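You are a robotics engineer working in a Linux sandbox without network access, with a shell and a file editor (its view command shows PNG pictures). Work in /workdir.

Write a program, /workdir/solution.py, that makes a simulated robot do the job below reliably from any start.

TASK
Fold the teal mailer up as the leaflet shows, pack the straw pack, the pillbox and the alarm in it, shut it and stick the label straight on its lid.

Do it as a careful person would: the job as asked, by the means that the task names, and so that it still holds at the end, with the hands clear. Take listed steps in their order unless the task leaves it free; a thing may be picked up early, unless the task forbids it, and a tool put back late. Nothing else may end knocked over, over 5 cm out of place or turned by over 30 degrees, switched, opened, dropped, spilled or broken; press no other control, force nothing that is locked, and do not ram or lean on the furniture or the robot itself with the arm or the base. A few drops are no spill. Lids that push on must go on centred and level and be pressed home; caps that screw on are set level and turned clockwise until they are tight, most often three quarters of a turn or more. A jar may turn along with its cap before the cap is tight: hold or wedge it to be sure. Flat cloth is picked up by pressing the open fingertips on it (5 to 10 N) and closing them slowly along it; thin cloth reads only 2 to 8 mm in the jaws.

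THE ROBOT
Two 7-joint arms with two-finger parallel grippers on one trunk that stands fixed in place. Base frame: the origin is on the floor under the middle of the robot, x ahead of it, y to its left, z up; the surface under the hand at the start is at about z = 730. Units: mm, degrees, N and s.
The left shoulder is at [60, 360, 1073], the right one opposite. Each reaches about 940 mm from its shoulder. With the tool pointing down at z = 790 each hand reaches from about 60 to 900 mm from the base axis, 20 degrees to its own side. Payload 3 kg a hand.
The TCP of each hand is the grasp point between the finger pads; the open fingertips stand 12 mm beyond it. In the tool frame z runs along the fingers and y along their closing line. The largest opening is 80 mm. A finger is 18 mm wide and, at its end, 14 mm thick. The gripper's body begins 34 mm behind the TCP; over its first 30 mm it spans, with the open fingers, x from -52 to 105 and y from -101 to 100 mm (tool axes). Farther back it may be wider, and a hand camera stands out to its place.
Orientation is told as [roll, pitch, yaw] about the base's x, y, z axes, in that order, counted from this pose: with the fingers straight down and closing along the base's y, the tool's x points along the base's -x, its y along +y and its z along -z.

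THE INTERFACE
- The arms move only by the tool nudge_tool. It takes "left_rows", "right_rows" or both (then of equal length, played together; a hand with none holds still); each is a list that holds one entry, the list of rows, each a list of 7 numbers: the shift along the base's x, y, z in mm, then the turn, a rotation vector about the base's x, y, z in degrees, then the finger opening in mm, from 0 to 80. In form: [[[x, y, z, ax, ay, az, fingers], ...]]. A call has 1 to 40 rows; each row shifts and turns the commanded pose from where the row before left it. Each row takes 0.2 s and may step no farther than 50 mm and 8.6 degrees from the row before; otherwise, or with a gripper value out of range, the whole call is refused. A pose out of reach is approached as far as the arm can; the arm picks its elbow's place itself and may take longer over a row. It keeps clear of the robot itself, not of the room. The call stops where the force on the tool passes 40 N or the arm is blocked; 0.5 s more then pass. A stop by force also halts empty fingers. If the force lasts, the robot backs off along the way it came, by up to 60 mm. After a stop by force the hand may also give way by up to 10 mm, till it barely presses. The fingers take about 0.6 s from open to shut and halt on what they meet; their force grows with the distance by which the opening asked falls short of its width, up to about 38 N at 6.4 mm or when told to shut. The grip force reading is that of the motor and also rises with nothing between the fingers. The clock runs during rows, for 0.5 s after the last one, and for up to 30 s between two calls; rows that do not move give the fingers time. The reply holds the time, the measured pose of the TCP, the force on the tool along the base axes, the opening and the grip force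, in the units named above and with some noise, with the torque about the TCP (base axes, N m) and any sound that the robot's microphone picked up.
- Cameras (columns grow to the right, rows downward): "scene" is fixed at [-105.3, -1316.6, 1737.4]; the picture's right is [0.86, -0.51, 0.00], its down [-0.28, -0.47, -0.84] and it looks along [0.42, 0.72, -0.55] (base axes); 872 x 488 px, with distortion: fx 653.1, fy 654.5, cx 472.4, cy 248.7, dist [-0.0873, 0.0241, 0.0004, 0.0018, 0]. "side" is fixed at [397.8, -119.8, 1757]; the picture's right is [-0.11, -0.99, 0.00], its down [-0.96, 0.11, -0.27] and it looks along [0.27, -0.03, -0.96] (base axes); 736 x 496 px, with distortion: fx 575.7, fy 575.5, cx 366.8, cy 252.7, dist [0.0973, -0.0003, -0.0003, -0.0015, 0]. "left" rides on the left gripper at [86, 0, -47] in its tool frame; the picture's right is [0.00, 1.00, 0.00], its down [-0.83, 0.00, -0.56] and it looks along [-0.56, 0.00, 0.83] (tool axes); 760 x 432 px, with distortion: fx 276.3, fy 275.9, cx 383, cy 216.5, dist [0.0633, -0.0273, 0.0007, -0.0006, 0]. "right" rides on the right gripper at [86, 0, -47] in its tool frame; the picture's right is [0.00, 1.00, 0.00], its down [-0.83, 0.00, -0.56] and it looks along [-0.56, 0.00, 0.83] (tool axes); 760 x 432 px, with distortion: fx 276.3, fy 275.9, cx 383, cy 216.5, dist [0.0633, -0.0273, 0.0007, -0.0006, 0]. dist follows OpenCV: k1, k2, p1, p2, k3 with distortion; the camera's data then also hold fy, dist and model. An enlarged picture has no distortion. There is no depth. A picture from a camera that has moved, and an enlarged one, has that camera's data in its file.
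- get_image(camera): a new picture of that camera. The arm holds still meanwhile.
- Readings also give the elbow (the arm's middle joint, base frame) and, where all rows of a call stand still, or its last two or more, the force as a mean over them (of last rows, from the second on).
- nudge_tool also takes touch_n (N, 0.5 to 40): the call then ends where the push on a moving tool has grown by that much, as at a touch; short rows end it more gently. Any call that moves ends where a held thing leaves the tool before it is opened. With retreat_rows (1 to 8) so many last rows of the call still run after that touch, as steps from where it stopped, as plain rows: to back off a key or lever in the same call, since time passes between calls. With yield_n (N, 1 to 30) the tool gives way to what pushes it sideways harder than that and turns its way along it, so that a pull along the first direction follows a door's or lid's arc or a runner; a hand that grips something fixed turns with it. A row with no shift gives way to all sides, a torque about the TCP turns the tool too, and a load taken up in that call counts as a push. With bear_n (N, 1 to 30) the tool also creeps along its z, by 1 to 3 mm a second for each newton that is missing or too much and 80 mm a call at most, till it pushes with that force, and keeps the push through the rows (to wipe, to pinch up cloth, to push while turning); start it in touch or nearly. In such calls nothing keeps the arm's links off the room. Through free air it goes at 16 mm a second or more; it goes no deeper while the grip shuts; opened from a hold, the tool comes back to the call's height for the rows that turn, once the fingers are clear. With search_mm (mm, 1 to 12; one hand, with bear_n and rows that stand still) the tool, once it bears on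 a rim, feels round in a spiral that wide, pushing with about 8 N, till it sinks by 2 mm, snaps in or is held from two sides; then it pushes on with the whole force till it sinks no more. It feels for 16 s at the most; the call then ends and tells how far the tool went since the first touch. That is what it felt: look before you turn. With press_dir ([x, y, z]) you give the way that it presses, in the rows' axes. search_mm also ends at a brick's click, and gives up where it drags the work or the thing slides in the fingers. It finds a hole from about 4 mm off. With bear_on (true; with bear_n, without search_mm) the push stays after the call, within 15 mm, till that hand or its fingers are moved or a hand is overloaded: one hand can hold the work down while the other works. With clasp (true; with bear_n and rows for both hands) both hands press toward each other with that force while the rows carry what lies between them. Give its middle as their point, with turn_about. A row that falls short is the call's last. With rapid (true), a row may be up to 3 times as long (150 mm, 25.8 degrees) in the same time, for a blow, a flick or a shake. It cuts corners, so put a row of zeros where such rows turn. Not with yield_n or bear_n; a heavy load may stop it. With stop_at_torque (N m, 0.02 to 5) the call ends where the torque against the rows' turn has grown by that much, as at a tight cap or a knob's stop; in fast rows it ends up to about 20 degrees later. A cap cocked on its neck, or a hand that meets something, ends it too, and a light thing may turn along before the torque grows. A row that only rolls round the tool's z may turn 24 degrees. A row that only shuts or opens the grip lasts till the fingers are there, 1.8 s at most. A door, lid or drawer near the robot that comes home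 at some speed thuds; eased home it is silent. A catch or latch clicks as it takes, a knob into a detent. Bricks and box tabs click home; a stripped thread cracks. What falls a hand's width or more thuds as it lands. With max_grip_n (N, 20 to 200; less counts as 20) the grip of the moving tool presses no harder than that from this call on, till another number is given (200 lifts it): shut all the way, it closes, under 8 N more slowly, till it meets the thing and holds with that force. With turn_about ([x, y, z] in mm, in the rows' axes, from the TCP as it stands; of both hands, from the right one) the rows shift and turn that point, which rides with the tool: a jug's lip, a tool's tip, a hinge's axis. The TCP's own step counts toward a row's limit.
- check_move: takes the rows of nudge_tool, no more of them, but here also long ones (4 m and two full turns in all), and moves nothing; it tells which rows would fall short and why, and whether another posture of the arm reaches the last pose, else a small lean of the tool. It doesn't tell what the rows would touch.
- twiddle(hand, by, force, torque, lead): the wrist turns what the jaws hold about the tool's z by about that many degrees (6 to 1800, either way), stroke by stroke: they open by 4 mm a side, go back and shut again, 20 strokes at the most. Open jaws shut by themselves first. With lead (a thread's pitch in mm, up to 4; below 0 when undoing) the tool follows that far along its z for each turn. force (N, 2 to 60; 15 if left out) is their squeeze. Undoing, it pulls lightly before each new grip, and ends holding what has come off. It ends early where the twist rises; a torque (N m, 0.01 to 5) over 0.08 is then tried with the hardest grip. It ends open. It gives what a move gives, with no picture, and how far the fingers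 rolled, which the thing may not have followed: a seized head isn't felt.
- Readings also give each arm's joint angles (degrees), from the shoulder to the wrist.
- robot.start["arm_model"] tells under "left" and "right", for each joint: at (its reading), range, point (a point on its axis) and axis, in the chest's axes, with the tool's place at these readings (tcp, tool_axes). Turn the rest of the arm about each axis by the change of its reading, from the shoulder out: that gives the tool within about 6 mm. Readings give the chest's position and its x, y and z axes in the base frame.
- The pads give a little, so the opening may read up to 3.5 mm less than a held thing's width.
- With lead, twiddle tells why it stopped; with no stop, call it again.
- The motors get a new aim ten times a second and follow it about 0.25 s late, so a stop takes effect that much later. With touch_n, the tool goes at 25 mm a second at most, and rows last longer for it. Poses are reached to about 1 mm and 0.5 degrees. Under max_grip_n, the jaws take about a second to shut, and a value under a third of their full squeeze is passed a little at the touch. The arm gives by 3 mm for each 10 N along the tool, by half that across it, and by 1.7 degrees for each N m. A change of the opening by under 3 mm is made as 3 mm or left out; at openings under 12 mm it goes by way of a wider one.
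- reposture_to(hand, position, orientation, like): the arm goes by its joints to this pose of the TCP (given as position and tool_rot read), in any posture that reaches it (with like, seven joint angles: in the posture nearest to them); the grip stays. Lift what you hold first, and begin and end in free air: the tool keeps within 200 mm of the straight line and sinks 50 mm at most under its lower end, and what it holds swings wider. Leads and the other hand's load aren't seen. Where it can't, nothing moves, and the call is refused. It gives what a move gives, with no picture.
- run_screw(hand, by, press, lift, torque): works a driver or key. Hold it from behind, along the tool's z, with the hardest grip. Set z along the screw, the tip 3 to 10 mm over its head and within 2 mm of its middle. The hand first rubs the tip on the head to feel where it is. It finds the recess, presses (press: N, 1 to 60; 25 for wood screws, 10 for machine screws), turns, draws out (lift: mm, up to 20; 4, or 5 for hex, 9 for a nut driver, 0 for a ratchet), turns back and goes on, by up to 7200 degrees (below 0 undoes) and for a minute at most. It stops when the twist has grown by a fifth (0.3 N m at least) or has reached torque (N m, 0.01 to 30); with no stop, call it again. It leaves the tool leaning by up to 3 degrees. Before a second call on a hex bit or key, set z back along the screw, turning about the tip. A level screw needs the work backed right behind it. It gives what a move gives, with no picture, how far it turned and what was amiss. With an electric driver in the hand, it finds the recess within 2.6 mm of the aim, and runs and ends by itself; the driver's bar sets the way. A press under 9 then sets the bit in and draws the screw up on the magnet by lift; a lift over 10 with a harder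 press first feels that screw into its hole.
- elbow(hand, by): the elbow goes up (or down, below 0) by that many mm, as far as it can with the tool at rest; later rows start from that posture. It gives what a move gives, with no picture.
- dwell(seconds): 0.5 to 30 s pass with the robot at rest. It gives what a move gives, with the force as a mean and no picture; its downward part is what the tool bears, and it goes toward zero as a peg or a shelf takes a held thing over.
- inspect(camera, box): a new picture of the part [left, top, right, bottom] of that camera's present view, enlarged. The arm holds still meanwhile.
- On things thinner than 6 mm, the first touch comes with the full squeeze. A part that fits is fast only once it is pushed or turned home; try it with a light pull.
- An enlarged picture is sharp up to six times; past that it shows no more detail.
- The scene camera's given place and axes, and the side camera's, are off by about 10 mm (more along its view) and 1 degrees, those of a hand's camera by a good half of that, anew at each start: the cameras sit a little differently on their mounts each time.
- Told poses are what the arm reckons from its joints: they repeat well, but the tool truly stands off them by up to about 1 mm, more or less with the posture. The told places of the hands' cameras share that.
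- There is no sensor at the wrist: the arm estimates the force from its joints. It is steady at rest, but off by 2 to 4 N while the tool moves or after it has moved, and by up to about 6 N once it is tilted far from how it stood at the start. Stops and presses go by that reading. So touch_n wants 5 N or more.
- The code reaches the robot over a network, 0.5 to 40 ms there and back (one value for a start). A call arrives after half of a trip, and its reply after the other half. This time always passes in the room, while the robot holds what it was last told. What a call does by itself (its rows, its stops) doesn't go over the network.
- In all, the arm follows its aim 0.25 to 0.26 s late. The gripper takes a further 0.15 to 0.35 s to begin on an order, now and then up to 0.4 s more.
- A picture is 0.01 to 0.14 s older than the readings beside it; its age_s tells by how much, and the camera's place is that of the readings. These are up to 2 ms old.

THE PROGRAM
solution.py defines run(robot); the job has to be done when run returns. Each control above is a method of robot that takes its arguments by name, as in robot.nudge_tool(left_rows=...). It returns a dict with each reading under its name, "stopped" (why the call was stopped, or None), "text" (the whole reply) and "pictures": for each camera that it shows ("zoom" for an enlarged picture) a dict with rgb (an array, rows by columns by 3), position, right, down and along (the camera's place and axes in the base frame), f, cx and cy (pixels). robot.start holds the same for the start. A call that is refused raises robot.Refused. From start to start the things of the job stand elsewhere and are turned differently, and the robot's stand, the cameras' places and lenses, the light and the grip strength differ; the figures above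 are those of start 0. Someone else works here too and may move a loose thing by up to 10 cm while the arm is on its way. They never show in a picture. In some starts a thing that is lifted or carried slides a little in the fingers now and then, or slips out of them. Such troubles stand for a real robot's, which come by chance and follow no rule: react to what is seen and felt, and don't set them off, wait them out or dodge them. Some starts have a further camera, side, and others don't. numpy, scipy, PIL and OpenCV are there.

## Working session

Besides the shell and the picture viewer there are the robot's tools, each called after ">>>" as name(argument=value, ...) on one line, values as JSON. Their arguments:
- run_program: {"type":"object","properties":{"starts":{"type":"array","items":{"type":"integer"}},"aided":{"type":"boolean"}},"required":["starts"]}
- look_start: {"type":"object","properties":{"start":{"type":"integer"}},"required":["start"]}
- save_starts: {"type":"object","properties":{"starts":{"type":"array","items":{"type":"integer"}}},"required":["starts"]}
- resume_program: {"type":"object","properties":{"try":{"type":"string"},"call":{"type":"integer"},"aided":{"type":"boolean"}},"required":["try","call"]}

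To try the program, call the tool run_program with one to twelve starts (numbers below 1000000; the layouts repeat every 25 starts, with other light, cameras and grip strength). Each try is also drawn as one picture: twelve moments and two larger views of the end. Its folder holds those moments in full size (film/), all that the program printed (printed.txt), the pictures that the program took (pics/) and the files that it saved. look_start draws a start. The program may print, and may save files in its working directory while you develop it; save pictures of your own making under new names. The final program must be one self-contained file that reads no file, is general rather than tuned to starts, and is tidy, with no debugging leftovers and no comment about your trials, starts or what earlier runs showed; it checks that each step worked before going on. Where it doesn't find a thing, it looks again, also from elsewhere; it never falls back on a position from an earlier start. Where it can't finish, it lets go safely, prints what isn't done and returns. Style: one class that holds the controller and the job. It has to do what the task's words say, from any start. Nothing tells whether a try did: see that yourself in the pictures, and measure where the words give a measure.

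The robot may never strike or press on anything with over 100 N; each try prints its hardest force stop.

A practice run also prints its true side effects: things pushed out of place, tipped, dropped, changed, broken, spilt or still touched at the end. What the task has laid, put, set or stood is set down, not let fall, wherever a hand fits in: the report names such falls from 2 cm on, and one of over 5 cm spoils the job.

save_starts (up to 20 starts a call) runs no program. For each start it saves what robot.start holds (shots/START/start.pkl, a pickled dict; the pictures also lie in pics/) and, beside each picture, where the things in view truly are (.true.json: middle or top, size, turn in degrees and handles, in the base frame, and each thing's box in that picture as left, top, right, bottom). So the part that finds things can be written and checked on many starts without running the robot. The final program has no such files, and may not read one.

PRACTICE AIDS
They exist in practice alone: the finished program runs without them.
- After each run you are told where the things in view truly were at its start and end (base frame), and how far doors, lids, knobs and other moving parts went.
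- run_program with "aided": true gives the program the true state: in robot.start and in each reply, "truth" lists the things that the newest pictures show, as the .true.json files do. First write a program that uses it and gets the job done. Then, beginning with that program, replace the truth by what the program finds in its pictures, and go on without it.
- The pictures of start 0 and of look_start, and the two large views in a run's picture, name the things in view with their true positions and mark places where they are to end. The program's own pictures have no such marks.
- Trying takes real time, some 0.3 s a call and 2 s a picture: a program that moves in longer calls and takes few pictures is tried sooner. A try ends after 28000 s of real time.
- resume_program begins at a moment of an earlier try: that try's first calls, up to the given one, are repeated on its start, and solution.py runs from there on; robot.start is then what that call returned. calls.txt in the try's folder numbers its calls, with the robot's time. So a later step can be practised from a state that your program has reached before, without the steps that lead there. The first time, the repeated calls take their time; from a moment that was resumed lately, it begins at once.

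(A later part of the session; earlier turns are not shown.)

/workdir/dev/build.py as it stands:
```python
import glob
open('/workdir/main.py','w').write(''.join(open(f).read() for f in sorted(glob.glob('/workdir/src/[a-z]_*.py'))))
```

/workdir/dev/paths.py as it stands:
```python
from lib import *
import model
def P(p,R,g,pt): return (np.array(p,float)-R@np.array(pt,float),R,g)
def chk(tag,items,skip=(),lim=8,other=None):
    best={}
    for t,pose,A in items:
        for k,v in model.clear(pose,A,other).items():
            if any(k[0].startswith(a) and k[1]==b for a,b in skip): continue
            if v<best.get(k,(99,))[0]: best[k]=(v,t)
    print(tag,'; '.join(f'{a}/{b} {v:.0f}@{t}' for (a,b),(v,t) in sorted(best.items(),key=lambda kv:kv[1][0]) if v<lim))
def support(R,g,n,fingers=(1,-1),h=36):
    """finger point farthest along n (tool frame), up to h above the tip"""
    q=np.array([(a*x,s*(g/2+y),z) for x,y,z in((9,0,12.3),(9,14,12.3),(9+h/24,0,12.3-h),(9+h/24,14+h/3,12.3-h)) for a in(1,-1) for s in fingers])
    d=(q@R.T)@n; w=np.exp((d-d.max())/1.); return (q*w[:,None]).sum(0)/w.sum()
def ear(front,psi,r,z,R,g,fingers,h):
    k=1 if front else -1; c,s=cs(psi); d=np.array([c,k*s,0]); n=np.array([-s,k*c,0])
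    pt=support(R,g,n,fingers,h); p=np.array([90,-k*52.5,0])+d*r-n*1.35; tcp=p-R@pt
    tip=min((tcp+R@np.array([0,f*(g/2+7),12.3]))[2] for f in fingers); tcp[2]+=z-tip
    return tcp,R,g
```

```bash
cd /workdir && cat dev/seq.py
```

```text
from lib import *
Z=np.array([0,0,1.])
def bear(c,h,n,k=6,d=(0,0,-1),on=True):
    g=c.cmd[h][2]; r=c.note(c.robot.nudge_tool(**{h+'_rows':[[[0,0,0,0,0,0,g]]*k]},bear_n=n,bear_on=on,press_dir=list(map(float,d))))
    for l in r['text'].split('\n'):
        if not l.startswith(('t:','left','right','chest')): print('  >>',l[:300])
    c.sync(h)
def press(c,h,p,R,g,n=22,up=70):
    pt=low(R,g); p=np.array(p,float)
    c.m(**{h:[c.W(p+[0,0,up],R,g,pt),c.W(p+[0,0,3],R,g,pt)]},v=25); c.m(**{h:c.W(p-[0,0,2],R,g,pt)},v=1.2); bear(c,h,n)
def up(c,h,d=80,v=25): c.m(**{h:(c.cmd[h][0]+[0,0,d],None,None)},v=v); c.sync(h)
def feel(c,h,gap=.8):
    """from 4 mm above: touch the table, return how much higher than told it is"""
    c.sync(h); z=c.pos(h)[2]; up(c,h,-3.5,1); a=c.pos(h)[2]; bear(c,h,7,4,on=False); z0=c.pos(h)[2]; f=c.force(h)[2]; L=[]
    for i in range(4):
        d=z0+gap-c.pos(h)[2]
        if abs(d)<.3: break
        up(c,h,d,1); L+=[c.pos(h)[2]-z0,c.force(h)[2]]
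    print('  feel',np.array([z-742.3,a-742.3,z0-742.3,f]),np.array(L)); return z0-742.3
def park(c,h,z=170):
    s=-1 if h=='left' else 1
    c.m(**{h:c.W((s*230,0,z),ori(90-90*s),None)})
def pad(R,o,g): return (0,np.sign(R[:,1]@o)*g/2,12.3)
def s_front(c):
    c.m(left=c.W((-150,-70,150),ori(180),80),right=c.W((120,30,150),ori(90),80)); c.pic('side'); c.fine()
    press(c,'right',(100,32,2.7),ori(90,15,90),80,26); c.st('hold','r')
    o=np.array([0,-1,0.]); H=np.array([-58,-51.5,0]); L=62.5; n='front wall'
    def Wp(r,z,lean,g,d=0):
        R=ori(180,lean,-90); p=np.array(pad(R,o,g))-[0,0,d]; return c.W(H+o*r+Z*z,R,g,p)
    c.m(left=[Wp(L+12,60,18,80,6),Wp(L+12,12,18,80,6)],v=25); c.m(left=Wp(L+8,0,18,80,6),v=2); c.st('down','l'); c.m(left=Wp(L-1,0,18,80,6),v=2); c.st('edge','l',[n])
    for A in((4,8),(14,20),(30,40,50),(60,70,80,90)):
        c.m(left=[Wp(L*cs(a)[0]+1.35*cs(a)[1]-np.interp(a,[0,15,40,80],[2,4,3,0]),1.35+L*cs(a)[1]-1.35*cs(a)[0],np.interp(a,[0,50,90],[18,18,5]),np.interp(a,[45,90],[80,30]),np.interp(a,[30,90],[6,12])) for a in A],v=3); c.st('  fold','l',[n])
    c.m(left=[Wp(50*cs(a)[0]+1.35*cs(a)[1],1.35+50*cs(a)[1]-1.35*cs(a)[0],5,30) for a in(105,120,135,145,151)],v=4); c.st('over','lr',[n,'left front ear','right front ear']); c.rep('left'); c.rep('right')
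    c.wait(10)
    c.m(left=[Wp(-25,48,5,30),Wp(15,50,5,30),Wp(15,100,5,30)],v=10); c.st('free','',[n])
    up(c,'right',130)
def s_back(c):
    c.m(right=c.W((130,0,160),ori(0),80))
    c.m(left=c.W((-120,200,160),ori(-90),70),right=c.W((120,-15,160),ori(-90),80)); c.pic('side'); c.pic('left'); c.fine()
    press(c,'right',(10,-12,2.7),ori(-90),80,21,110); c.st('hold','r')
    o=np.array([0,1,0.]); H=np.array([0,51.5,0]); L=219.8; N=['back wall','lid','tuck flap']
    Wp=lambda r,z,lean=0,d=0,p=0:c.W(H+o*r+Z*z,ori(-90,lean,90),70,(9-p,0,12.3-d))
    c.m(left=[Wp(L+6,70),Wp(L+6,4)],v=25); c.m(left=Wp(L+6,-1),v=1); c.m(left=Wp(L-3.5,-1),v=2); c.st('edge','l',N)
    for P in([(215.5,14,5),(212.4,26,10),(206,43,15),(198,60,18),(190,76,20)],[(200,58,15),(212,35,10),(219,22,8),(232,18,8)]):
        c.m(left=[Wp(*p) for p in P],v=3,w=2); c.st('  curl','l',N)
    c.m(left=[Wp(232,10,25),Wp(210,10,25)],v=3); c.st('  wedge','l',N)
    def Wa(a): return Wp((L-3)*cs(a)[0],(L-3)*cs(a)[1],np.interp(a,[40,60],[25,18]),22)
    for A in((10,15,20),(25,30,40,50,60)):
        c.m(left=[Wa(a) for a in A],v=4 if A[0]<20 else 8,w=2); c.st('  fold','l',N)
    c.m(left=[Wa(a) for a in(50,40,30,22)]+[Wp(L+15,60,20),Wp(L+15,140,10)],v=12); c.st('free','l',N)
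    up(c,'right',110); c.m(right=c.W((200,0,120),ori(0),64))
def s_back2(c):
    c.pic('side'); c.pic('left'); c.fine()
    press(c,'right',(192,0,2.7),ori(0,10,0),64,20); c.st('hold','r')
    o=np.array([0,1,0.]); H=np.array([-35,51.5,1.35]); L=219.8; N=['back wall','lid','tuck flap']
    Wp=lambda r,z,lean=0,d=0,p=0:c.W(H+o*r+Z*z,ori(-90,lean,90),30,(9-p,0,12.3-d))
    Wa=lambda a,r,lean,d=0:Wp(r*cs(a)[0]+1.35*cs(a)[1],r*cs(a)[1]-1.35*cs(a)[0],lean,d)
    c.m(left=[Wp(L+15,140,20),Wa(22,L+12,22,22),Wa(28,L-6,22,22)],v=15)
    for A in((40,50),(60,70,80,90)):
        c.m(left=[Wa(a,L-6,22,22) for a in A],v=14); c.st('  fold','l',N)
    for A in(((100,190,24),(112,190,26),(124,188,28)),((128,150,28),(128,100,28)),((126,52,28),(138,52,20)),((146,52,12),),((151,52,10),),((155,52,10),)):
        c.m(left=[Wa(*a) for a in A],v=14 if A[0][1]>60 else 5); c.st('  over','l',N+['front wall','left back ear'])
    c.rep('left'); c.rep('right'); c.wait(10)
    c.m(left=[Wa(*a) for a in((138,52,20),(126,60,28),(126,100,28),(122,150,28),(112,195,26),(95,195,24),(80,205,20))],v=12); up(c,'left',50); up(c,'right',100); c.pic('side'); c.pic('scene'); print(c.A())

from paths import support, ear as earpose
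SX=np.diag([-1.,1,1]); TY=np.diag([1.,-1,1])
class Side:
    """right-hand-side poses, mirrored for s=-1"""
    def __init__(q,c,s): q.c=c; q.s=s; q.h,q.o=('right','left') if s>0 else ('left','right'); q.n='right ' if s>0 else 'left '
    def T(q,p,R,g):
        if q.s<0: p,R=SX@p,SX@R@TY
        return q.c.W(p,R,g,(0,0,0))
    def W(q,p,R,g,pt=(0,0,12.3)): return q.T(np.array(p,float)-R@np.array(pt,float),R,g)
    def m(q,a=None,b=None,**k): return q.c.m(**{h:x for h,x in((q.h,a),(q.o,b)) if x is not None},**k)
    def press(q,p,R,g,n,up=90):
        pt=low(R,g); p=np.array(p,float)
        q.m(b=[q.W(p+[0,0,up],R,g,pt),q.W(p+[0,0,3],R,g,pt)],v=25); q.m(b=q.W(p-[0,0,2],R,g,pt),v=1.2); bear(q.c,q.o,n)
    def home(q,z=150): q.m(q.W((250,-10,z),ori(0),None),q.W((-250,-10,z),ori(180),None))
def look(c):
    c.pic('side'); c.pic('scene'); c.fine()
def s_slide(c,x,y=0,yaw=-90):
    q=Side(c,1); q.home(200); look(c); R=ori(0,7,-90); P=lambda z,g:c.W((40,-53-z*.11,z),R,g)
    c.m(right=[P(170,30),P(38,30)],v=20); c.m(right=P(38,0)); c.wait(.6); c.st('pinch','r'); c.frame(x,y,yaw)
    c.m(right=P(38,0),v=12,w=3); c.m(right=P(38,30)); c.wait(.6); c.m(right=P(130,30)); q.home(200); look(c); c.st('slid')
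def s_curl(c,s):
    q=Side(c,s); N=[q.n+n for n in('outer wall','wall top','inner wall')]
    q.m(q.W((250,0,120),ori(0),50),q.W((-180,-10,120),ori(-90,15,-90),80)); q.press((-10,0,2.7),ori(-90,15,-90),80,20,120)
    L=131; Wp=lambda r,z,lean=0:q.W((93.3+r,0,z),ori(0,lean,0),50,(-9,0,12.3))
    q.m([Wp(L+8,60),Wp(L+8,4)],v=25); dz=feel(c,q.h); q.m(Wp(L-4,dz+.8),v=2); c.st('edge',q.h[0],N)
    for P in([(L-5,10,5),(L-8,22,10)],[(L-14,36,15)],[(L-22,48,18),(L-28,54,20)],[(L-12,36,15),(L+2,22,10),(L+15,22,10)]):
        q.m([Wp(*p) for p in P],v=3,w=2); c.st('  curl',q.h[0],N)
    q.m(Wp(L+20,120)); up(c,q.o,115); q.m(b=q.W((-180,-10,120),ori(-90,15,-90),80)); q.home(); look(c); print([c.a(n) for n in N])
def s_ears(c,s):
    q=Side(c,s); N=[q.n+'back ear','back wall',q.n+'front ear','front wall']
    q.m(b=q.W((-175,0,120),ori(180,20,180),50)); q.press((-147,0,2.7),ori(180,20,180),50,20,50)
    K=[-16,15,50,90,125,155]
    def back(p,dr=0,dz=0):
        f_=lambda v:np.interp(p,K,v); y=f_([0,0,-30,-70,-90,-90]); R=ori(y,f_([37,30,25,25,26,30]),y)
        return q.T(*earpose(0,p,38+dr,f_([30,30,33,35,35,36])+dz,R,f_([80,64,34,34,34,34]),(-1,),14))
    def square():
        P=lambda x,y,z=118:q.W((x,y,z),ori(0,37,0),80,(0,-40,12.3))
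        q.m([P(190,102),P(120,102)],v=20); q.m([P(120,36),P(120,66),P(175,66)],v=8); c.st('square','',N)
    if s<0: square()
    q.m([back(-26,60,50),back(-26,30,5),back(-26)],v=20)
    for A in((0,15,32,50),(70,90,108,125,140,155,165)):
        q.m([back(a) for a in A],v=6,w=5); c.st('  bear',q.h[0],N)
    c.rep(q.h); c.wait(10)
    q.m([back(a) for a in(140,115,90,70)]+[back(70,0,60)],v=10); c.st('free','',N)
    def front(p,dz=0):
        f_=lambda v:np.interp(p,[0,45,90,130,155],v); lx,ly=f_([8,20,21,15,12]),f_([14,12,6,6,6])
        return q.T(*earpose(1,p,f_([41,41,37,33,35]),f_([26,28,29,28,27])+dz,ori(-90,np.hypot(lx,ly),np.degrees(np.arctan2(-ly,lx))),0,(1,-1),18))
    q.m([front(-36,70),front(-36)],v=20)
    for A in((0,15,32,50),(70,90,108,125,140,155,165)):
        q.m([front(a) for a in A],v=6,w=5); c.st('  fear',q.h[0],N)
    c.rep(q.h); c.wait(10)
    q.m([front(a) for a in(140,115,90,70)]+[front(70,70)],v=10)
    if s<0:
        P=lambda y,z:q.W((45,y,z),ori(-90,14,-90),0,(-9,0,12.3))
        q.m([P(-85,100),P(-85,46)],v=15); q.m([P(-50,46),P(-66,46),P(-75,100)],v=5)
        q.m([q.W((170,-60,120),ori(-50),80),q.W((220,0,130),ori(0),80)]); square()
    up(c,q.o,60); q.home(); look(c); c.st('free','',N)

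import post
def O(lx,ly,cam=-90): return ori(cam,np.hypot(lx,ly),np.degrees(np.arctan2(-ly,lx)))
def ready(q,pa,pb):
    c=q.c
    if not hasattr(c,'arms'):
        import pickle; D=c.robot.start if 'arm_model' in c.robot.start else pickle.load(open('/workdir/shots/6/start.pkl','rb')); c.arms={h:post.Arm(D,h) for h in('left','right')}
    ob=c.O+np.array([(X,35,z) for X in(-75,-25,25,75) for z in(160,220)])@c.M.T
    qa,qb,info=post.plan(c.arms[q.h],c.r[q.h+'_joint angles'],pa,c.arms[q.o],c.r[q.o+'_joint angles'],pb,ob); print('plan',info)
    for h,j in((q.h,qa),(q.o,qb)):
        if np.abs(j-c.r[h+'_joint angles']).max()>6:
            t=c.r['t']; r=c.note(c.robot.reposture_to(hand=h,position=c.r[h+'_position'],orientation=c.r[h+'_tool_rot'],like=list(map(float,j)))); c.sync(h); print('  repost',round(r['t']-t,1),np.array(r[h+'_joint angles'])-j,r['stopped'] or '')
def palm(q,X,z): return q.W((X,-57,z),O(15,0),0,(0,-95,-34))
def palm_on(q,X,n=19):
    q.m(b=[palm(q,X,150),palm(q,X,80)],v=25); q.m(b=[palm(q,X,z) for z in(76,72,69,66.5,64.5,62.5,60.5)],v=5); bear(q.c,q.o,n)
def s_roll(c,s):
    q=Side(c,s); N=[q.n+n for n in('outer wall','wall top','inner wall','front ear','back ear')]+['front wall','back wall']
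    L=131; Wp=lambda r,z,lean=22,d=0:q.W((93.3+r,-15,z),ori(0,lean,0),0,(-9,0,12.3-d))
    Wa=lambda a:Wp((L+1)*cs(a)[0],(L+1)*cs(a)[1],24,20)
    heel=lambda X,z,lx,g:q.W((X,-22,z),O(lx,11),g,(0,g/2+14,12.3))
    toe=lambda X,z,lx,g,ly=0:q.W((X,-22,z),O(lx,ly),g,(0,g/2,12.3))
    A=[Wp(L+16,120),Wp(L+16,30)]; Bq=[Wp(L+16,9.5),Wp(L-6,9.5)]; Cq=[Wa(a) for a in(14,20,30,42,55)]+[q.W((162,-18,88),O(24,7,-45),0),heel(143,97,22,0)]
    D=[heel(118,107,22,40),heel(93,110,22,80),heel(72,107,22,80),heel(56,95,22,80),heel(45,80,22,80),heel(40,73,21,80)]
    E=[toe(50,52,14,56,8),toe(54,38,6,48,3),toe(60,29,0,44)]; out=[toe(72,100,0,36,10),q.W((220,-40,130),ori(-60),None)]
    ready(q,A+Bq+Cq+D+E+[toe(86,25,0,0)]+out,[palm(q,-55,150),palm(q,-55,63)])
    palm_on(q,-55); c.st('hold',q.o[0],N)
    q.m(A,v=25); q.m(Bq,v=4); c.st('wedge',q.h[0],N[:3]); q.m(Cq,v=6,w=6); c.st('  yaw',q.h[0],N[:3]); q.m(D,v=4); c.st('  over',q.h[0],N)
    q.m(b=[palm(q,-55,150),palm(q,-160,170)],v=25); q.m(E,v=4); c.st('  down',q.h[0],N[:3])
    roll_end(c,s)
def roll_end(c,s):
    q=Side(c,s); N=[q.n+n for n in('outer wall','wall top','inner wall')]
    toe=lambda X,z,lx,g,ly=0:q.W((X,-22,z),O(lx,ly),g,(0,g/2,12.3))
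    out=[toe(72,100,0,36,10),q.W((220,-40,130),ori(-60),None)]
    G=lambda:'%.1f/%.0f'%(c.r[q.h+'_gripper_width'],c.r[q.h+'_grasp_force'])
    for k in range(4):
        q.m([toe(70,26,0,28),toe(78,25,0,20)]+[toe(85.3,25,0,8)]*5,v=4,ok=True); c.st('  pinch'+G(),q.h[0],N)
        bear(c,q.h,29,14,on=False); c.st('  push'+G(),q.h[0],N)
        if 'click' in c.r['text']: break
        q.m([(None,None,22)]*3); bear(c,q.h,29,8,on=False); c.st('  push'+G(),q.h[0],N)
    q.m([(None,None,20)]*3); bear(c,q.h,29,8,on=False); c.st('  push'+G(),q.h[0],N)
    q.m([(None,None,36)]*3); q.m(out,v=15); q.home(); look(c); c.st('end','',N)
T0=-58
def wingtip(x,z,lx,g,t=0,r=42,ly=-28):
    L=rv([90+T0+t,0,0]); R=O(lx,ly); u=np.array([82+x,r,z])-R@np.array([0,-g/2,12.3])
    return np.array([0,51.5,64.35])+L@u,L@R,g
def wingpose(p,t=0):
    lx=np.interp(p,[0,60],[32,43]); c_,s_=cs(p); e=np.array([c_,s_]); k=np.array(cs(lx))[::-1] if p<90-lx else e
    x,z=54*e-12*k+np.interp(p,[120,160],[1.35,7])*np.array([s_,-c_]); return wingtip(x,z,lx,np.interp(p,[30,90],[80,40]),t,np.interp(p,[60,130],[42,37]),np.interp(p,[100,160],[-28,-14]))
WA=[wingtip(66,70,32,80),wingtip(58,-22,32,80),wingtip(47,-22,32,80)]
WB=[(0,0),(20,3),(40,3),(60,3),(80,2),(100,0),(120,-3),(135,-6),(150,-10),(165,-13)]
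WC=[wingpose(135,-5),wingpose(110,-2),wingpose(85),wingtip(16,44,43,40),wingtip(60,90,35,40)]
def clamp(q,z,g): return q.W((-50,-51.5,z),ori(180),g)
def s_wing(c,s):
    q=Side(c,s); N=[q.n+'lid wing','lid']
    A=[q.T(*w) for w in WA]; Bq=[q.T(*wingpose(*w)) for w in WB]; out=[q.T(*w) for w in WC]
    ready(q,A+Bq+out,[clamp(q,150,30),clamp(q,38,30)]); q.m(b=[q.W((-130,-75,170),ori(180),30),clamp(q,130,30),clamp(q,38,30)],v=25); q.m(b=[clamp(q,38,0)]*4); c.st('hold',q.o[0],N)
    q.m(A,v=20)
    for P in(Bq[:2],Bq[2:6],Bq[6:]): q.m(P,v=6,w=5); c.st('  wing',q.h[0],N)
    c.rep(q.h); c.rep(q.o); c.wait(10); q.m(out,v=12); c.st('  out','',N); q.m(b=[clamp(q,38,30)]*4+[clamp(q,150,30)]); c.st('  off','',N); q.home(); look(c); c.st('end','',N)
def s_pack(c,skip=0):
    q=Side(c,-1); q.m(b=q.W((-300,-10,200),ori(180),None)); z=2.7
    for n,w,h in(('straw pack',36,16),('pillbox',32,16),('alarm',40,15)):
        skip-=1
        if skip>=0: z+=h; continue
        c.pic('side'); t=c.truth[n]; yaw=(t['yaw']+180)%180-180
        if yaw<-170: yaw+=180
        P=lambda z,g:(np.array([*t['centre'][:2],730+z+12.3]),rv([0,0,yaw])@R0,g)
        c.m(left=[P(120,70),P(h-8,70)],v=30); c.m(left=[P(h-8,0)]*5); print('grip',c.r['left_gripper_width'],c.r['left_grasp_force'],c.pos('left')); c.m(left=P(150,0),v=25); c.wait(1); print('weight',c.force('left'))
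        lean=10 if z<30 else 6; R=ori(180,lean,-90); zt=max(z+8+w/2*cs(lean)[1]+1,27); W=lambda Y,z,g:c.W((0,Y,z),R,g)
        c.m(left=[W(-40,170,0),W(-15,95,0),W(2,zt+25,0)],v=25); c.m(left=W(2,zt,0),v=5); c.st('down','l',['lid']); c.rep('left')
        c.m(left=[W(2,zt,w+6)]*4); c.m(left=[W(2,zt+25,w+6),W(-15,95,w+6),W(-40,170,w+6)],v=15); c.pic('left'); c.st('up','',['lid']); print(c.truth[n]); z+=h
    q.home(200); look(c)
def lidpt(t,f=0,s=0,r=100,X=0):
    """point r up the lid (tilted t forward) and s along the flap (bent f)"""
    return np.array([X,51.5-r*cs(t)[1]-s*cs(t+f)[1],64.35+r*cs(t)[0]+s*cs(t+f)[0]])
def s_flap(c):
    q=Side(c,-1); N=['lid','tuck flap','back wall','left lid wing']
    P=lambda t,f,g=0,s=35:q.W(lidpt(t,f,s,X=20),ori(0,t+f,-90),g)
    A=[P(7,10,70,90),P(7,10,70)]; Bq=[(-5,15),(-20,30),(-35,48),(-52,70),(-68,90),(-80,105),(-90,120),(-96,132),(-101,143)]
    q.m(q.W((200,-10,260),ori(0),70)); ready(q,A+[P(*b) for b in Bq],[palm(q,-55,150),palm(q,-55,63)]); palm_on(q,-55); c.st('hold',q.o[0],N)
    q.m(A,v=20); c.pic('left'); q.m([P(7,10)]*5); c.st('pinch','lr',N)
    for b in Bq:
        q.m(P(*b),v=8,w=4)
        if b[0]<-85: c.st(str(b),'l',N)
        if np.linalg.norm(c.force('left'))>22: break
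    c.rep('left'); c.wait(10)
    q.m([P(-80,112),P(-62,88)],v=8,w=4); c.st('back','lr',N); q.m([P(-62,88,30)]*3+[P(-62,88,30,100)],v=20); c.st('out','',N); q.m(q.W((200,-10,260),ori(0),70)); c.st('away','',N); q.m(b=[palm(q,-55,150),palm(q,-160,170)]); c.st('off','',N); q.home(200); look(c); c.pic('left'); print(c.A())

def face(t,f,s,r,X):
    """point on the outer face of the lid (s=0) or of the flap"""
    a=t+f if s else t; return lidpt(t,f,s,r,X)+1.35*np.array([0,cs(a)[0],cs(a)[1]])
def rear(t,lean,s1,g,X):
    R=ori(180,lean,-90); k=np.sign(R[1,1])
    if t<lean: p=face(t,0,0,101,X)-s1*np.array([0,-cs(lean)[1],cs(lean)[0]])
    else: p=face(t,0,0,100-s1,X)
    return p-R@np.array([0,k*g/2,12.3]),R,g
def vee(t,f,s1,X,g=46):
    a=face(t,0,0,100-s1,X); b=min((face(t,f,s2,100,X) for s2 in np.arange(20,56,.25)),key=lambda b:abs(np.linalg.norm(a-b)-g)); d=a-b; R=ori(180,np.degrees(np.arctan2(d[2],d[1])),-90)
    return (a+b)/2-R[:,2]*12.3,R,g
XW=15
def raisepath():
    def P(t,lean,d,r=101):
        R=ori(-90,lean,90); return face(t,0,0,r,-25)-R@np.array([9,0,12.3-d]),R,0
    return [P(-40,20,-90,150),P(-70,20,12,115),P(-70,20,12)],[P(-60,20,14),P(-45,20,14),P(-30,20,14),P(-18,15,14),P(0,10,0,82),P(20,5,0,80),P(35,5,0,80),P(50,5,0,80)],[P(35,5,0,80),P(20,5,0,80),P(0,5,0,80),P(-5,5,0,170)]
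VP=((8,85,14),(20,85,20),(30,88,27),(38,100,35),(44,110,41),(50,115,44),(56,115,45),(62,114,45))
EP=((64,20,40),(66,8,34),(70,-5,30),(78,-12,28),(86,-12,28))
def closepath():
    V=[vee(*v,XW) for v in VP]; p,R,g=V[0]
    return [(p+[0,25,90],R,g),(p+[0,25,4],R,g)],V,[rear(t,l,s1,g,XW) for t,l,s1 in EP]
def nbox(q,z,Y=-15): return q.W((86.5,Y,z),ori(0),0,(-52,0,-45))
def s_raise(c):
    q=Side(c,1); N=['lid','tuck flap']
    q.m([nbox(q,180),nbox(q,80)],v=25); q.m([nbox(q,z) for z in(76,72,69,66.5,64.5,62.5)],v=5); bear(c,'right',20); c.st('hold','r',N)
    Ra,Rb,Rc=[[q.T(*w) for w in P] for P in raisepath()]
    c.m(left=[c.W((-150,80,240),ori(-130),0)]+Ra,v=25); c.pic('left'); c.st('behind','l',N)
    c.m(left=Rb,v=7,w=4); c.st('raise','lr',N); c.wait(3); c.m(left=Rc,v=15)
def s_close(c):
    q=Side(c,1); N=['lid','tuck flap']; A,V,E=[[q.T(*w) for w in P] for P in closepath()]
    c.m(left=A,v=25); c.pic('left'); c.st('start','l',N)
    for w in V+E:
        c.m(left=w,v=4,w=4); c.st('in','l',N)
        if np.linalg.norm(c.force('left'))>15: raise Abort()
    bear(c,'left',12,10,on=False); c.st('pressed','l',N); c.wait(5); up(c,'left',10,3); c.st('up','l',N); up(c,'left',100); up(c,'right',100); q.home(200); look(c); c.pic('left'); print(c.A())

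def arms(c):
    if not hasattr(c,'arms'):
        import pickle; D=c.robot.start if 'arm_model' in c.robot.start else pickle.load(open('/workdir/shots/6/start.pkl','rb')); c.arms={h:post.Arm(D,h) for h in('left','right')}
    return c.arms
def jump(c,h,path,n=200):
    """best posture for a path, reached by joints"""
    a=arms(c)[h]; rng=np.random.default_rng(0); p,R,g=path[0]; q0=np.array(c.r[h+'_joint angles'])
    q=rng.uniform(a.lim[:,0]+15,a.lim[:,1]-15,(n,7)); q[:,1]=rng.uniform(-40,60,n); q[:,2]*=.6; q[:,0]*=.6
    for i in range(40): q=np.clip(a.step(q,p,R),a.lim[:,0]+1,a.lim[:,1]-1)
    P,_,t,r=a.fk(q); q=q[(np.linalg.norm(t-p,axis=1)<1)&(np.abs(r-R).max((1,2))<.01)]
    T=a.track(q,path); m=np.minimum(T-a.lim[:,0],a.lim[:,1]-T).min((0,2)); C,r=a.balls(T.reshape(-1,7)); zl=(C[:,:,2]-r).min(1).reshape(T.shape[:2]).min(0)-730
    sc=np.minimum(m,25)*3+np.minimum(zl,100)*.5-.15*np.abs(q-q0)[:,:5].sum(1)-.5*np.maximum(np.abs(q[:,2])-55,0); i=sc.argmax(); print('jump',q[i].round(),m[i].round(),zl[i].round())
    e=Rot.from_matrix(R@R0).as_euler('xyz',degrees=True); t=c.r['t']
    r=c.note(c.robot.reposture_to(hand=h,position=list(map(float,p)),orientation=list(map(float,e)),like=list(map(float,q[i])))); c.sync(h); print('  repost',round(r['t']-t,1),np.array(r[h+'_joint angles'])-q[i],r['stopped'] or '')
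```

```bash
cd /workdir; cat dev/lib.py; cat dev/fake.py dev/t_find.py dev/lay.py
```

```text
import numpy as np, cv2, json
from scipy.spatial.transform import Rotation as Rot
R0=np.diag([-1.,1.,-1.])
def rpy(r=0,p=0,y=0): return Rot.from_euler('xyz',[r,p,y],degrees=True).as_matrix()@R0
def rv(v): return Rot.from_rotvec(np.array(v,float),degrees=True).as_matrix()
def logm(R): return Rot.from_matrix(R).as_rotvec(degrees=True)
class Abort(Exception): pass
class C:
    def __init__(s,robot):
        s.robot=robot; s.r=robot.start; s.truth={}
        s.note(robot.start)
        s.cmd={h:[s.pos(h),s.rot(h),min(80,max(0,s.r[h+'_gripper_width']))] for h in('left','right')}
    def note(s,r):
        if 'left_position' in r: s.r=r
        T={t['name']:t for t in r.get('truth') or []}; s.truth.update(T); m=T.get('teal mailer') or s.truth.get('teal mailer')
        for n,kids,k in(('back wall',('lid',),1),):
            n='teal mailer '+n; kid=T.get('teal mailer lid')
            if n not in T and kid and m:
                q=(np.array(kid['pivot'],float)-m['centre'])@rv([0,0,m['yaw']]); s.truth[n]={'now':float(round(np.degrees(np.arctan2(q[2],q[1]-51.5))))}
        return r
    def pos(s,h): return np.array(s.r[h+'_position'],float)
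    def rot(s,h): return rpy(*s.r[h+'_tool_rot'])
    def force(s,h): return np.array(s.r[h+'_wrist_force'],float)
    def sync(s,h): s.cmd[h][0]=s.pos(h); s.cmd[h][1]=s.rot(h)
    def go(s,left=None,right=None,v=40,w=8,log=True,**kw):
        """each hand: list of (p,R,g) waypoints (None keeps); equal counts"""
        W={h:(x if isinstance(x,list) else [x]) for h,x in(('left',left),('right',right)) if x is not None}
        n=len(next(iter(W.values()))); rows={h:[] for h in W}
        for i in range(n):
            seg={};k=1
            for h in W:
                p,R,g=W[h][i]; p0,Rr,g0=s.cmd[h]
                p=p0 if p is None else np.array(p,float); R=Rr if R is None else R; g=g0 if g is None else g
                d=p-p0; a=logm(R@Rr.T); seg[h]=(d,a,g); s.cmd[h]=[p,R,g]
                k=max(k,int(np.ceil(np.linalg.norm(d)/v-1e-6)),int(np.ceil(np.linalg.norm(a)/w-1e-6)))
            for h in W:
                d,a,g=seg[h]; rows[h]+=[[*map(float,d/k),*map(float,a/k),float(g)]]*k
        N=len(next(iter(rows.values())))
        for i in range(0,N,40):
            s.n=getattr(s,'n',0)+1; r=s.note(s.robot.nudge_tool(**{h+'_rows':[rows[h][i:i+40]] for h in W},**kw))
            short=[k for k in r if 'out of reach' in k]
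            if short:
                print('SHORT',short[0][:5],r[short[0]][:200]); raise Abort()
            if r['stopped'] or short:
                for h in W: s.sync(h)
                break
        if log: s.show(list(W))
        return r
    def show(s,hs=('left','right')):
        r=s.r
        print('t',r['t'],' | '.join(f"{h[0]} {r[h+'_position']} e{np.round(s.pos(h)-s.cmd[h][0],1).tolist()} {r[h+'_tool_rot']} F{r[h+'_wrist_force']} g{r[h+'_gripper_width']}" for h in hs),r['stopped'] or '',[l for l in r['text'].split('\n') if 'sound' in l or 'heard' in l] or '')
    def pic(s,cam):
        return s.note(s.robot.get_image(camera=cam))['pictures'][cam]
    def zoom(s,cam,P,size):
        """enlarge round base point P, size mm wide"""
        c=s.robot.start['pictures'][cam] if cam in('side','scene') else None
        if c is None:
            R=s.rot(cam); c=dict(s.cam0(cam))
        d=np.array(P,float)-c['position']; z=d@c['along']; H,Wd=c['shape'] if 'shape' in c else c['rgb'].shape[:2]
        u=c['cx']+c['f']*(d@c['right'])/z; v=c['cy']+c['f']*(d@c['down'])/z; a=c['f']*size/z/2; b=a*H/Wd
        box=[int(max(0,u-a)),int(max(0,v-b)),int(min(Wd,u+a)),int(min(H,v+b))]
        return s.note(s.robot.inspect(camera=cam,box=box))['pictures']['zoom']
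    def cam0(s,h):
        R=s.rot(h)
        return dict(position=s.pos(h)+R@[86,0,-47],right=R@[0,1,0],down=R@[-.8275,0,-.5615],along=R@[-.5615,0,.8275],f=276,cx=380,cy=216,shape=(432,760))
    def angles(s):
        print('   ',{n[12:]:t['now'] for n,t in s.truth.items() if 'now' in t},{k:s.truth['teal mailer'][k] for k in('centre','yaw','tilt')})
    def a(s,n): return s.truth.get('teal mailer '+n,{}).get('now')
np.set_printoptions(suppress=True,precision=1)
def ori(cam,lean=0,to=0):
    """mailer-frame tool orientation: camera side toward heading cam (deg from +X), hand leaning by lean toward heading to"""
    t=np.radians(to)
    return rv(lean*np.array([-np.sin(t),np.cos(t),0]))@rv([0,0,cam-180])@R0
class B(C):
    def frame(s,x,y,yaw): s.O=np.array([x,y,730.]); s.M=rv([0,0,yaw])
    def tframe(s):
        t=s.truth['teal mailer']; s.frame(t['centre'][0],t['centre'][1],t['yaw'])
    def W(s,p,R,g=None,pt=(0,0,12.3)):
        """waypoint that puts tool point pt at mailer point p"""
        return (s.O+s.M@(np.array(p,float)-R@np.array(pt,float)),s.M@R,g)
    def loc(s,h,pt=(0,0,12.3)): return (s.pos(h)+s.rot(h)@np.array(pt,float)-s.O)@s.M
    def st(s,tag,hs='',names=()):
        t=s.truth['teal mailer']; H={'l':'left','r':'right'}
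        print(tag,s.r['t'],*[f"{h}{s.loc(H[h])} e{(s.pos(H[h])-s.cmd[H[h]][0])@s.M} F{s.force(H[h])@s.M}" for h in hs],[s.a(n) for n in names],(np.array(t['centre'])-s.O)@s.M,t['yaw'],t['tilt'],s.r['stopped'] or '')
    def m(s,left=None,right=None,ok=False,**k):
        r=s.go(left=left,right=right,log=False,**k)
        if r['stopped']:
            print('STOP',r['stopped'][:90],r['left_joint angles'],r['right_joint angles'])
            if not ok: raise Abort()
        import arm; g=arm.gap(r['left_joint angles'],r['right_joint angles'],1)[0]
        if g[0]<40: print('   gap',*g)
        for l in r['text'].split('\n'):
            if not l.startswith(('t:','left','right','chest','stop')): print('  >>',l[:200])
        return r
    def wait(s,t): s.note(s.robot.dwell(seconds=t))
    def check(s,left=None,right=None):
        rows={}
        for h,ws in(('left',left),('right',right)):
            if ws is None: continue
            p0,R0_,g0=s.cmd[h]; rr=[]
            for p,R,g in ws:
                rr.append([*map(float,p-p0),*map(float,logm(R@R0_.T)),float(g0 if g is None else g)]); p0,R0_=p,R
            rows[h+'_rows']=[rr]
        return s.robot.check_move(**rows)['text']
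    def A(s): return {n[12:]:t['now'] for n,t in s.truth.items() if 'now' in t}
    def mp(s,h): return ((s.pos(h)-s.O)@s.M,s.M.T@s.rot(h),s.r[h+'_gripper_width'])
    def rep(s,h,tag='',lim=5):
        import model; model.report('     '+tag+' '+h,s.mp(h),s.A(),s.mp('left' if h=='right' else 'right'),lim)
    def fine(s):
        """mailer frame from all flat hinge pivots"""
        t=s.truth; m=t['teal mailer']; K={'front wall':(0,-51.5),'back wall':(0,51.5),'left outer wall':(-93.3,0),'right outer wall':(93.3,0)}
        a=[(0,0)]+[v for k,v in K.items() if 'pivot' in t.get('teal mailer '+k,{})]; b=[m['centre'][:2]]+[t['teal mailer '+k]['pivot'][:2] for k in K if 'pivot' in t.get('teal mailer '+k,{})]
        a=np.array(a,float)@[1,1j]; b=np.array(b,float)@[1,1j]; y=np.degrees(np.angle(((b-b.mean())*np.conj(a-a.mean())).sum())); y=m['yaw']+np.clip((y-m['yaw']+180)%360-180,-.5,.5)
        o=b.mean()-a.mean()*np.exp(1j*np.radians(y)); s.frame(o.real,o.imag,y)
def low(R,g):
    """lowest fingertip corner (tool frame) for orientation R"""
    q=np.array([(x,y,12.3) for x in(-9,9) for y in(-g/2-14,g/2+14)]); z=(q@R.T)[:,2]; return q[z<z.min()+.3].mean(0)
def cs(a): return np.cos(np.radians(a)),np.sin(np.radians(a))
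import sys,pickle,numpy as np,cv2,glob,time; sys.path.insert(0,'/workdir')
exec(open('/workdir/dev/build.py').read())
import main; from main import *
np.set_printoptions(precision=1,suppress=True,linewidth=200)
class Fake:
    def __init__(s): s.start=pickle.load(open('/workdir/shots/6/start.pkl','rb'))
    def get_image(s,camera): return {'pictures':{camera:s.v['pic']}}
def job(): return MailerJob(Fake())
def view(j,v): j.robot.v=v; j.reading=v['r']; return j.picture(v['hand'])
def draw(j,v,extra=()):
    v=aim_view(v,j.mounts[v['hand']]); im=np.clip(v['rgb'][:,:,::-1]*(.6+.4*v['free'][...,None]),0,255).astype('u1').copy()
    for f in mailer_faces(v,panel_frames(j.place,j.fold)): cv2.polylines(im,[(project(v,f)*8).astype('i4')],True,(0,0,255),1,cv2.LINE_AA,3)
    for f in extra: cv2.polylines(im,[(f*8).astype('i4')],True,(0,255,255),1,cv2.LINE_AA,3)
    return im
def tile(ims,n,w=760):
    ims=[cv2.resize(i,(w,int(i.shape[0]*w/i.shape[1])),interpolation=cv2.INTER_AREA) for i in ims]
    while len(ims)%n: ims.append(ims[0]*0)
    cv2.imwrite('/workdir/pics/t.png',np.vstack([np.hstack(ims[i:i+n]) for i in range(0,len(ims),n)]))
from fake import *
ims=[]
for s in sorted(glob.glob('/workdir/runs/061_start*')):
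    V=pickle.load(open(s+'/views.pkl','rb')); j=job(); j.mounts,j.gains,j.place=pickle.load(open(s+'/cal.pkl','rb')); T=V[0]['truth']; t0=time.time()
    vs=[view(j,v) for v in V]; j.edge=j.find_edge(vs[:2]); L=j.find_leaflet(vs[:6]); out=[]
    def err(p,n,T,per=180):
        if p is None: return 'None'
        if n not in T: return '?'
        t=T[n]; e=p-[*t['centre'][:2],t['yaw']]; e[2]=wrap(e[2],360 if n=='label' else 180); return f'{e}{j.best:.2f}'
    for n in ITEMS+('label',):
        out.append(err(j.find_thing(n,vs[:2]),n,T))
        for v,w in zip(V,vs):
            if v['tag']==n: out.append(err(j.find_thing(n,[w]),n,v['truth']))
    print(s[-3:],j.edge,L-[j.edge,0,0],*out,'%.1fs'%(time.time()-t0))
    if s[-3:] in('100','114','116'):
        for v in(vs[1],vs[3]):
            ims+=[draw(j,v,[project(v,placed(L,LEAFLET)),project(v,np.array([[j.edge,y,730] for y in range(-500,500,50)]))])]
        ims.append(np.array(list(COLOURS.values()),'u1')[vs[1]['colours']][:,:,::-1])
tile(ims,3,560)
import sys,json,numpy as np,cv2; sys.path.insert(0,'/workdir/dev')
from tr import truth; import model
ims=[]; k=.27
for s in range(25):
    T=truth(s); c=json.load(open(f'/workdir/shots/{s}/pics/000_side.json')); im=cv2.imread(f'/workdir/shots/{s}/pics/000_side.png')
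    u,v=np.meshgrid(np.arange(330),np.arange(230)); P=np.stack([1050-v/k,600-u/k,730+0*u],-1)-c['position']
    q=np.stack([P@c['right'],P@c['down']],-1)/(P@c['along'])[...,None]; r2=(q**2).sum(-1,keepdims=True); d=c.get('dist',[0,0]); q=q*(1+d[0]*r2+d[1]*r2*r2)
    o=cv2.remap(im,(c['cx']+c['f']*q[...,0]).astype('f4'),(c['cy']+c['f']*q[...,1]).astype('f4'),1)
    px=lambda p:np.c_[(600-p[:,1])*k,(1050-p[:,0])*k].astype(np.int32)
    def poly(t,pts,col):
        a=np.radians(t['yaw']); R=np.array([[np.cos(a),-np.sin(a)],[np.sin(a),np.cos(a)]]); p=np.array(pts)@R.T+t['centre'][:2]; cv2.polylines(o,[px(p)],True,col,1); return p
    for n,v_ in model.PAN.items(): poly(T['teal mailer'],v_[3],(0,255,0))
    rect=lambda a,b,x=0:[(x-a/2,-b/2),(x+a/2,-b/2),(x+a/2,b/2),(x-a/2,b/2)]
    for n in('alarm','pillbox','straw pack','label'): poly(T[n],rect(*T[n]['size'][:2]),(0,0,255))
    poly(T['label'],[(-60,-16),(60,-16),(60,102),(-60,102)],(255,0,0))
    cv2.line(o,(162,0),(162,230),(255,255,255),1); cv2.line(o,(0,int(550*k)),(330,int(550*k)),(255,255,255),1)
    cv2.putText(o,str(s),(3,18),0,.6,(0,255,255),2); ims.append(o)
cv2.imwrite('/workdir/dev/m.png',np.vstack([np.hstack(ims[i:i+5]) for i in range(0,25,5)]))
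```

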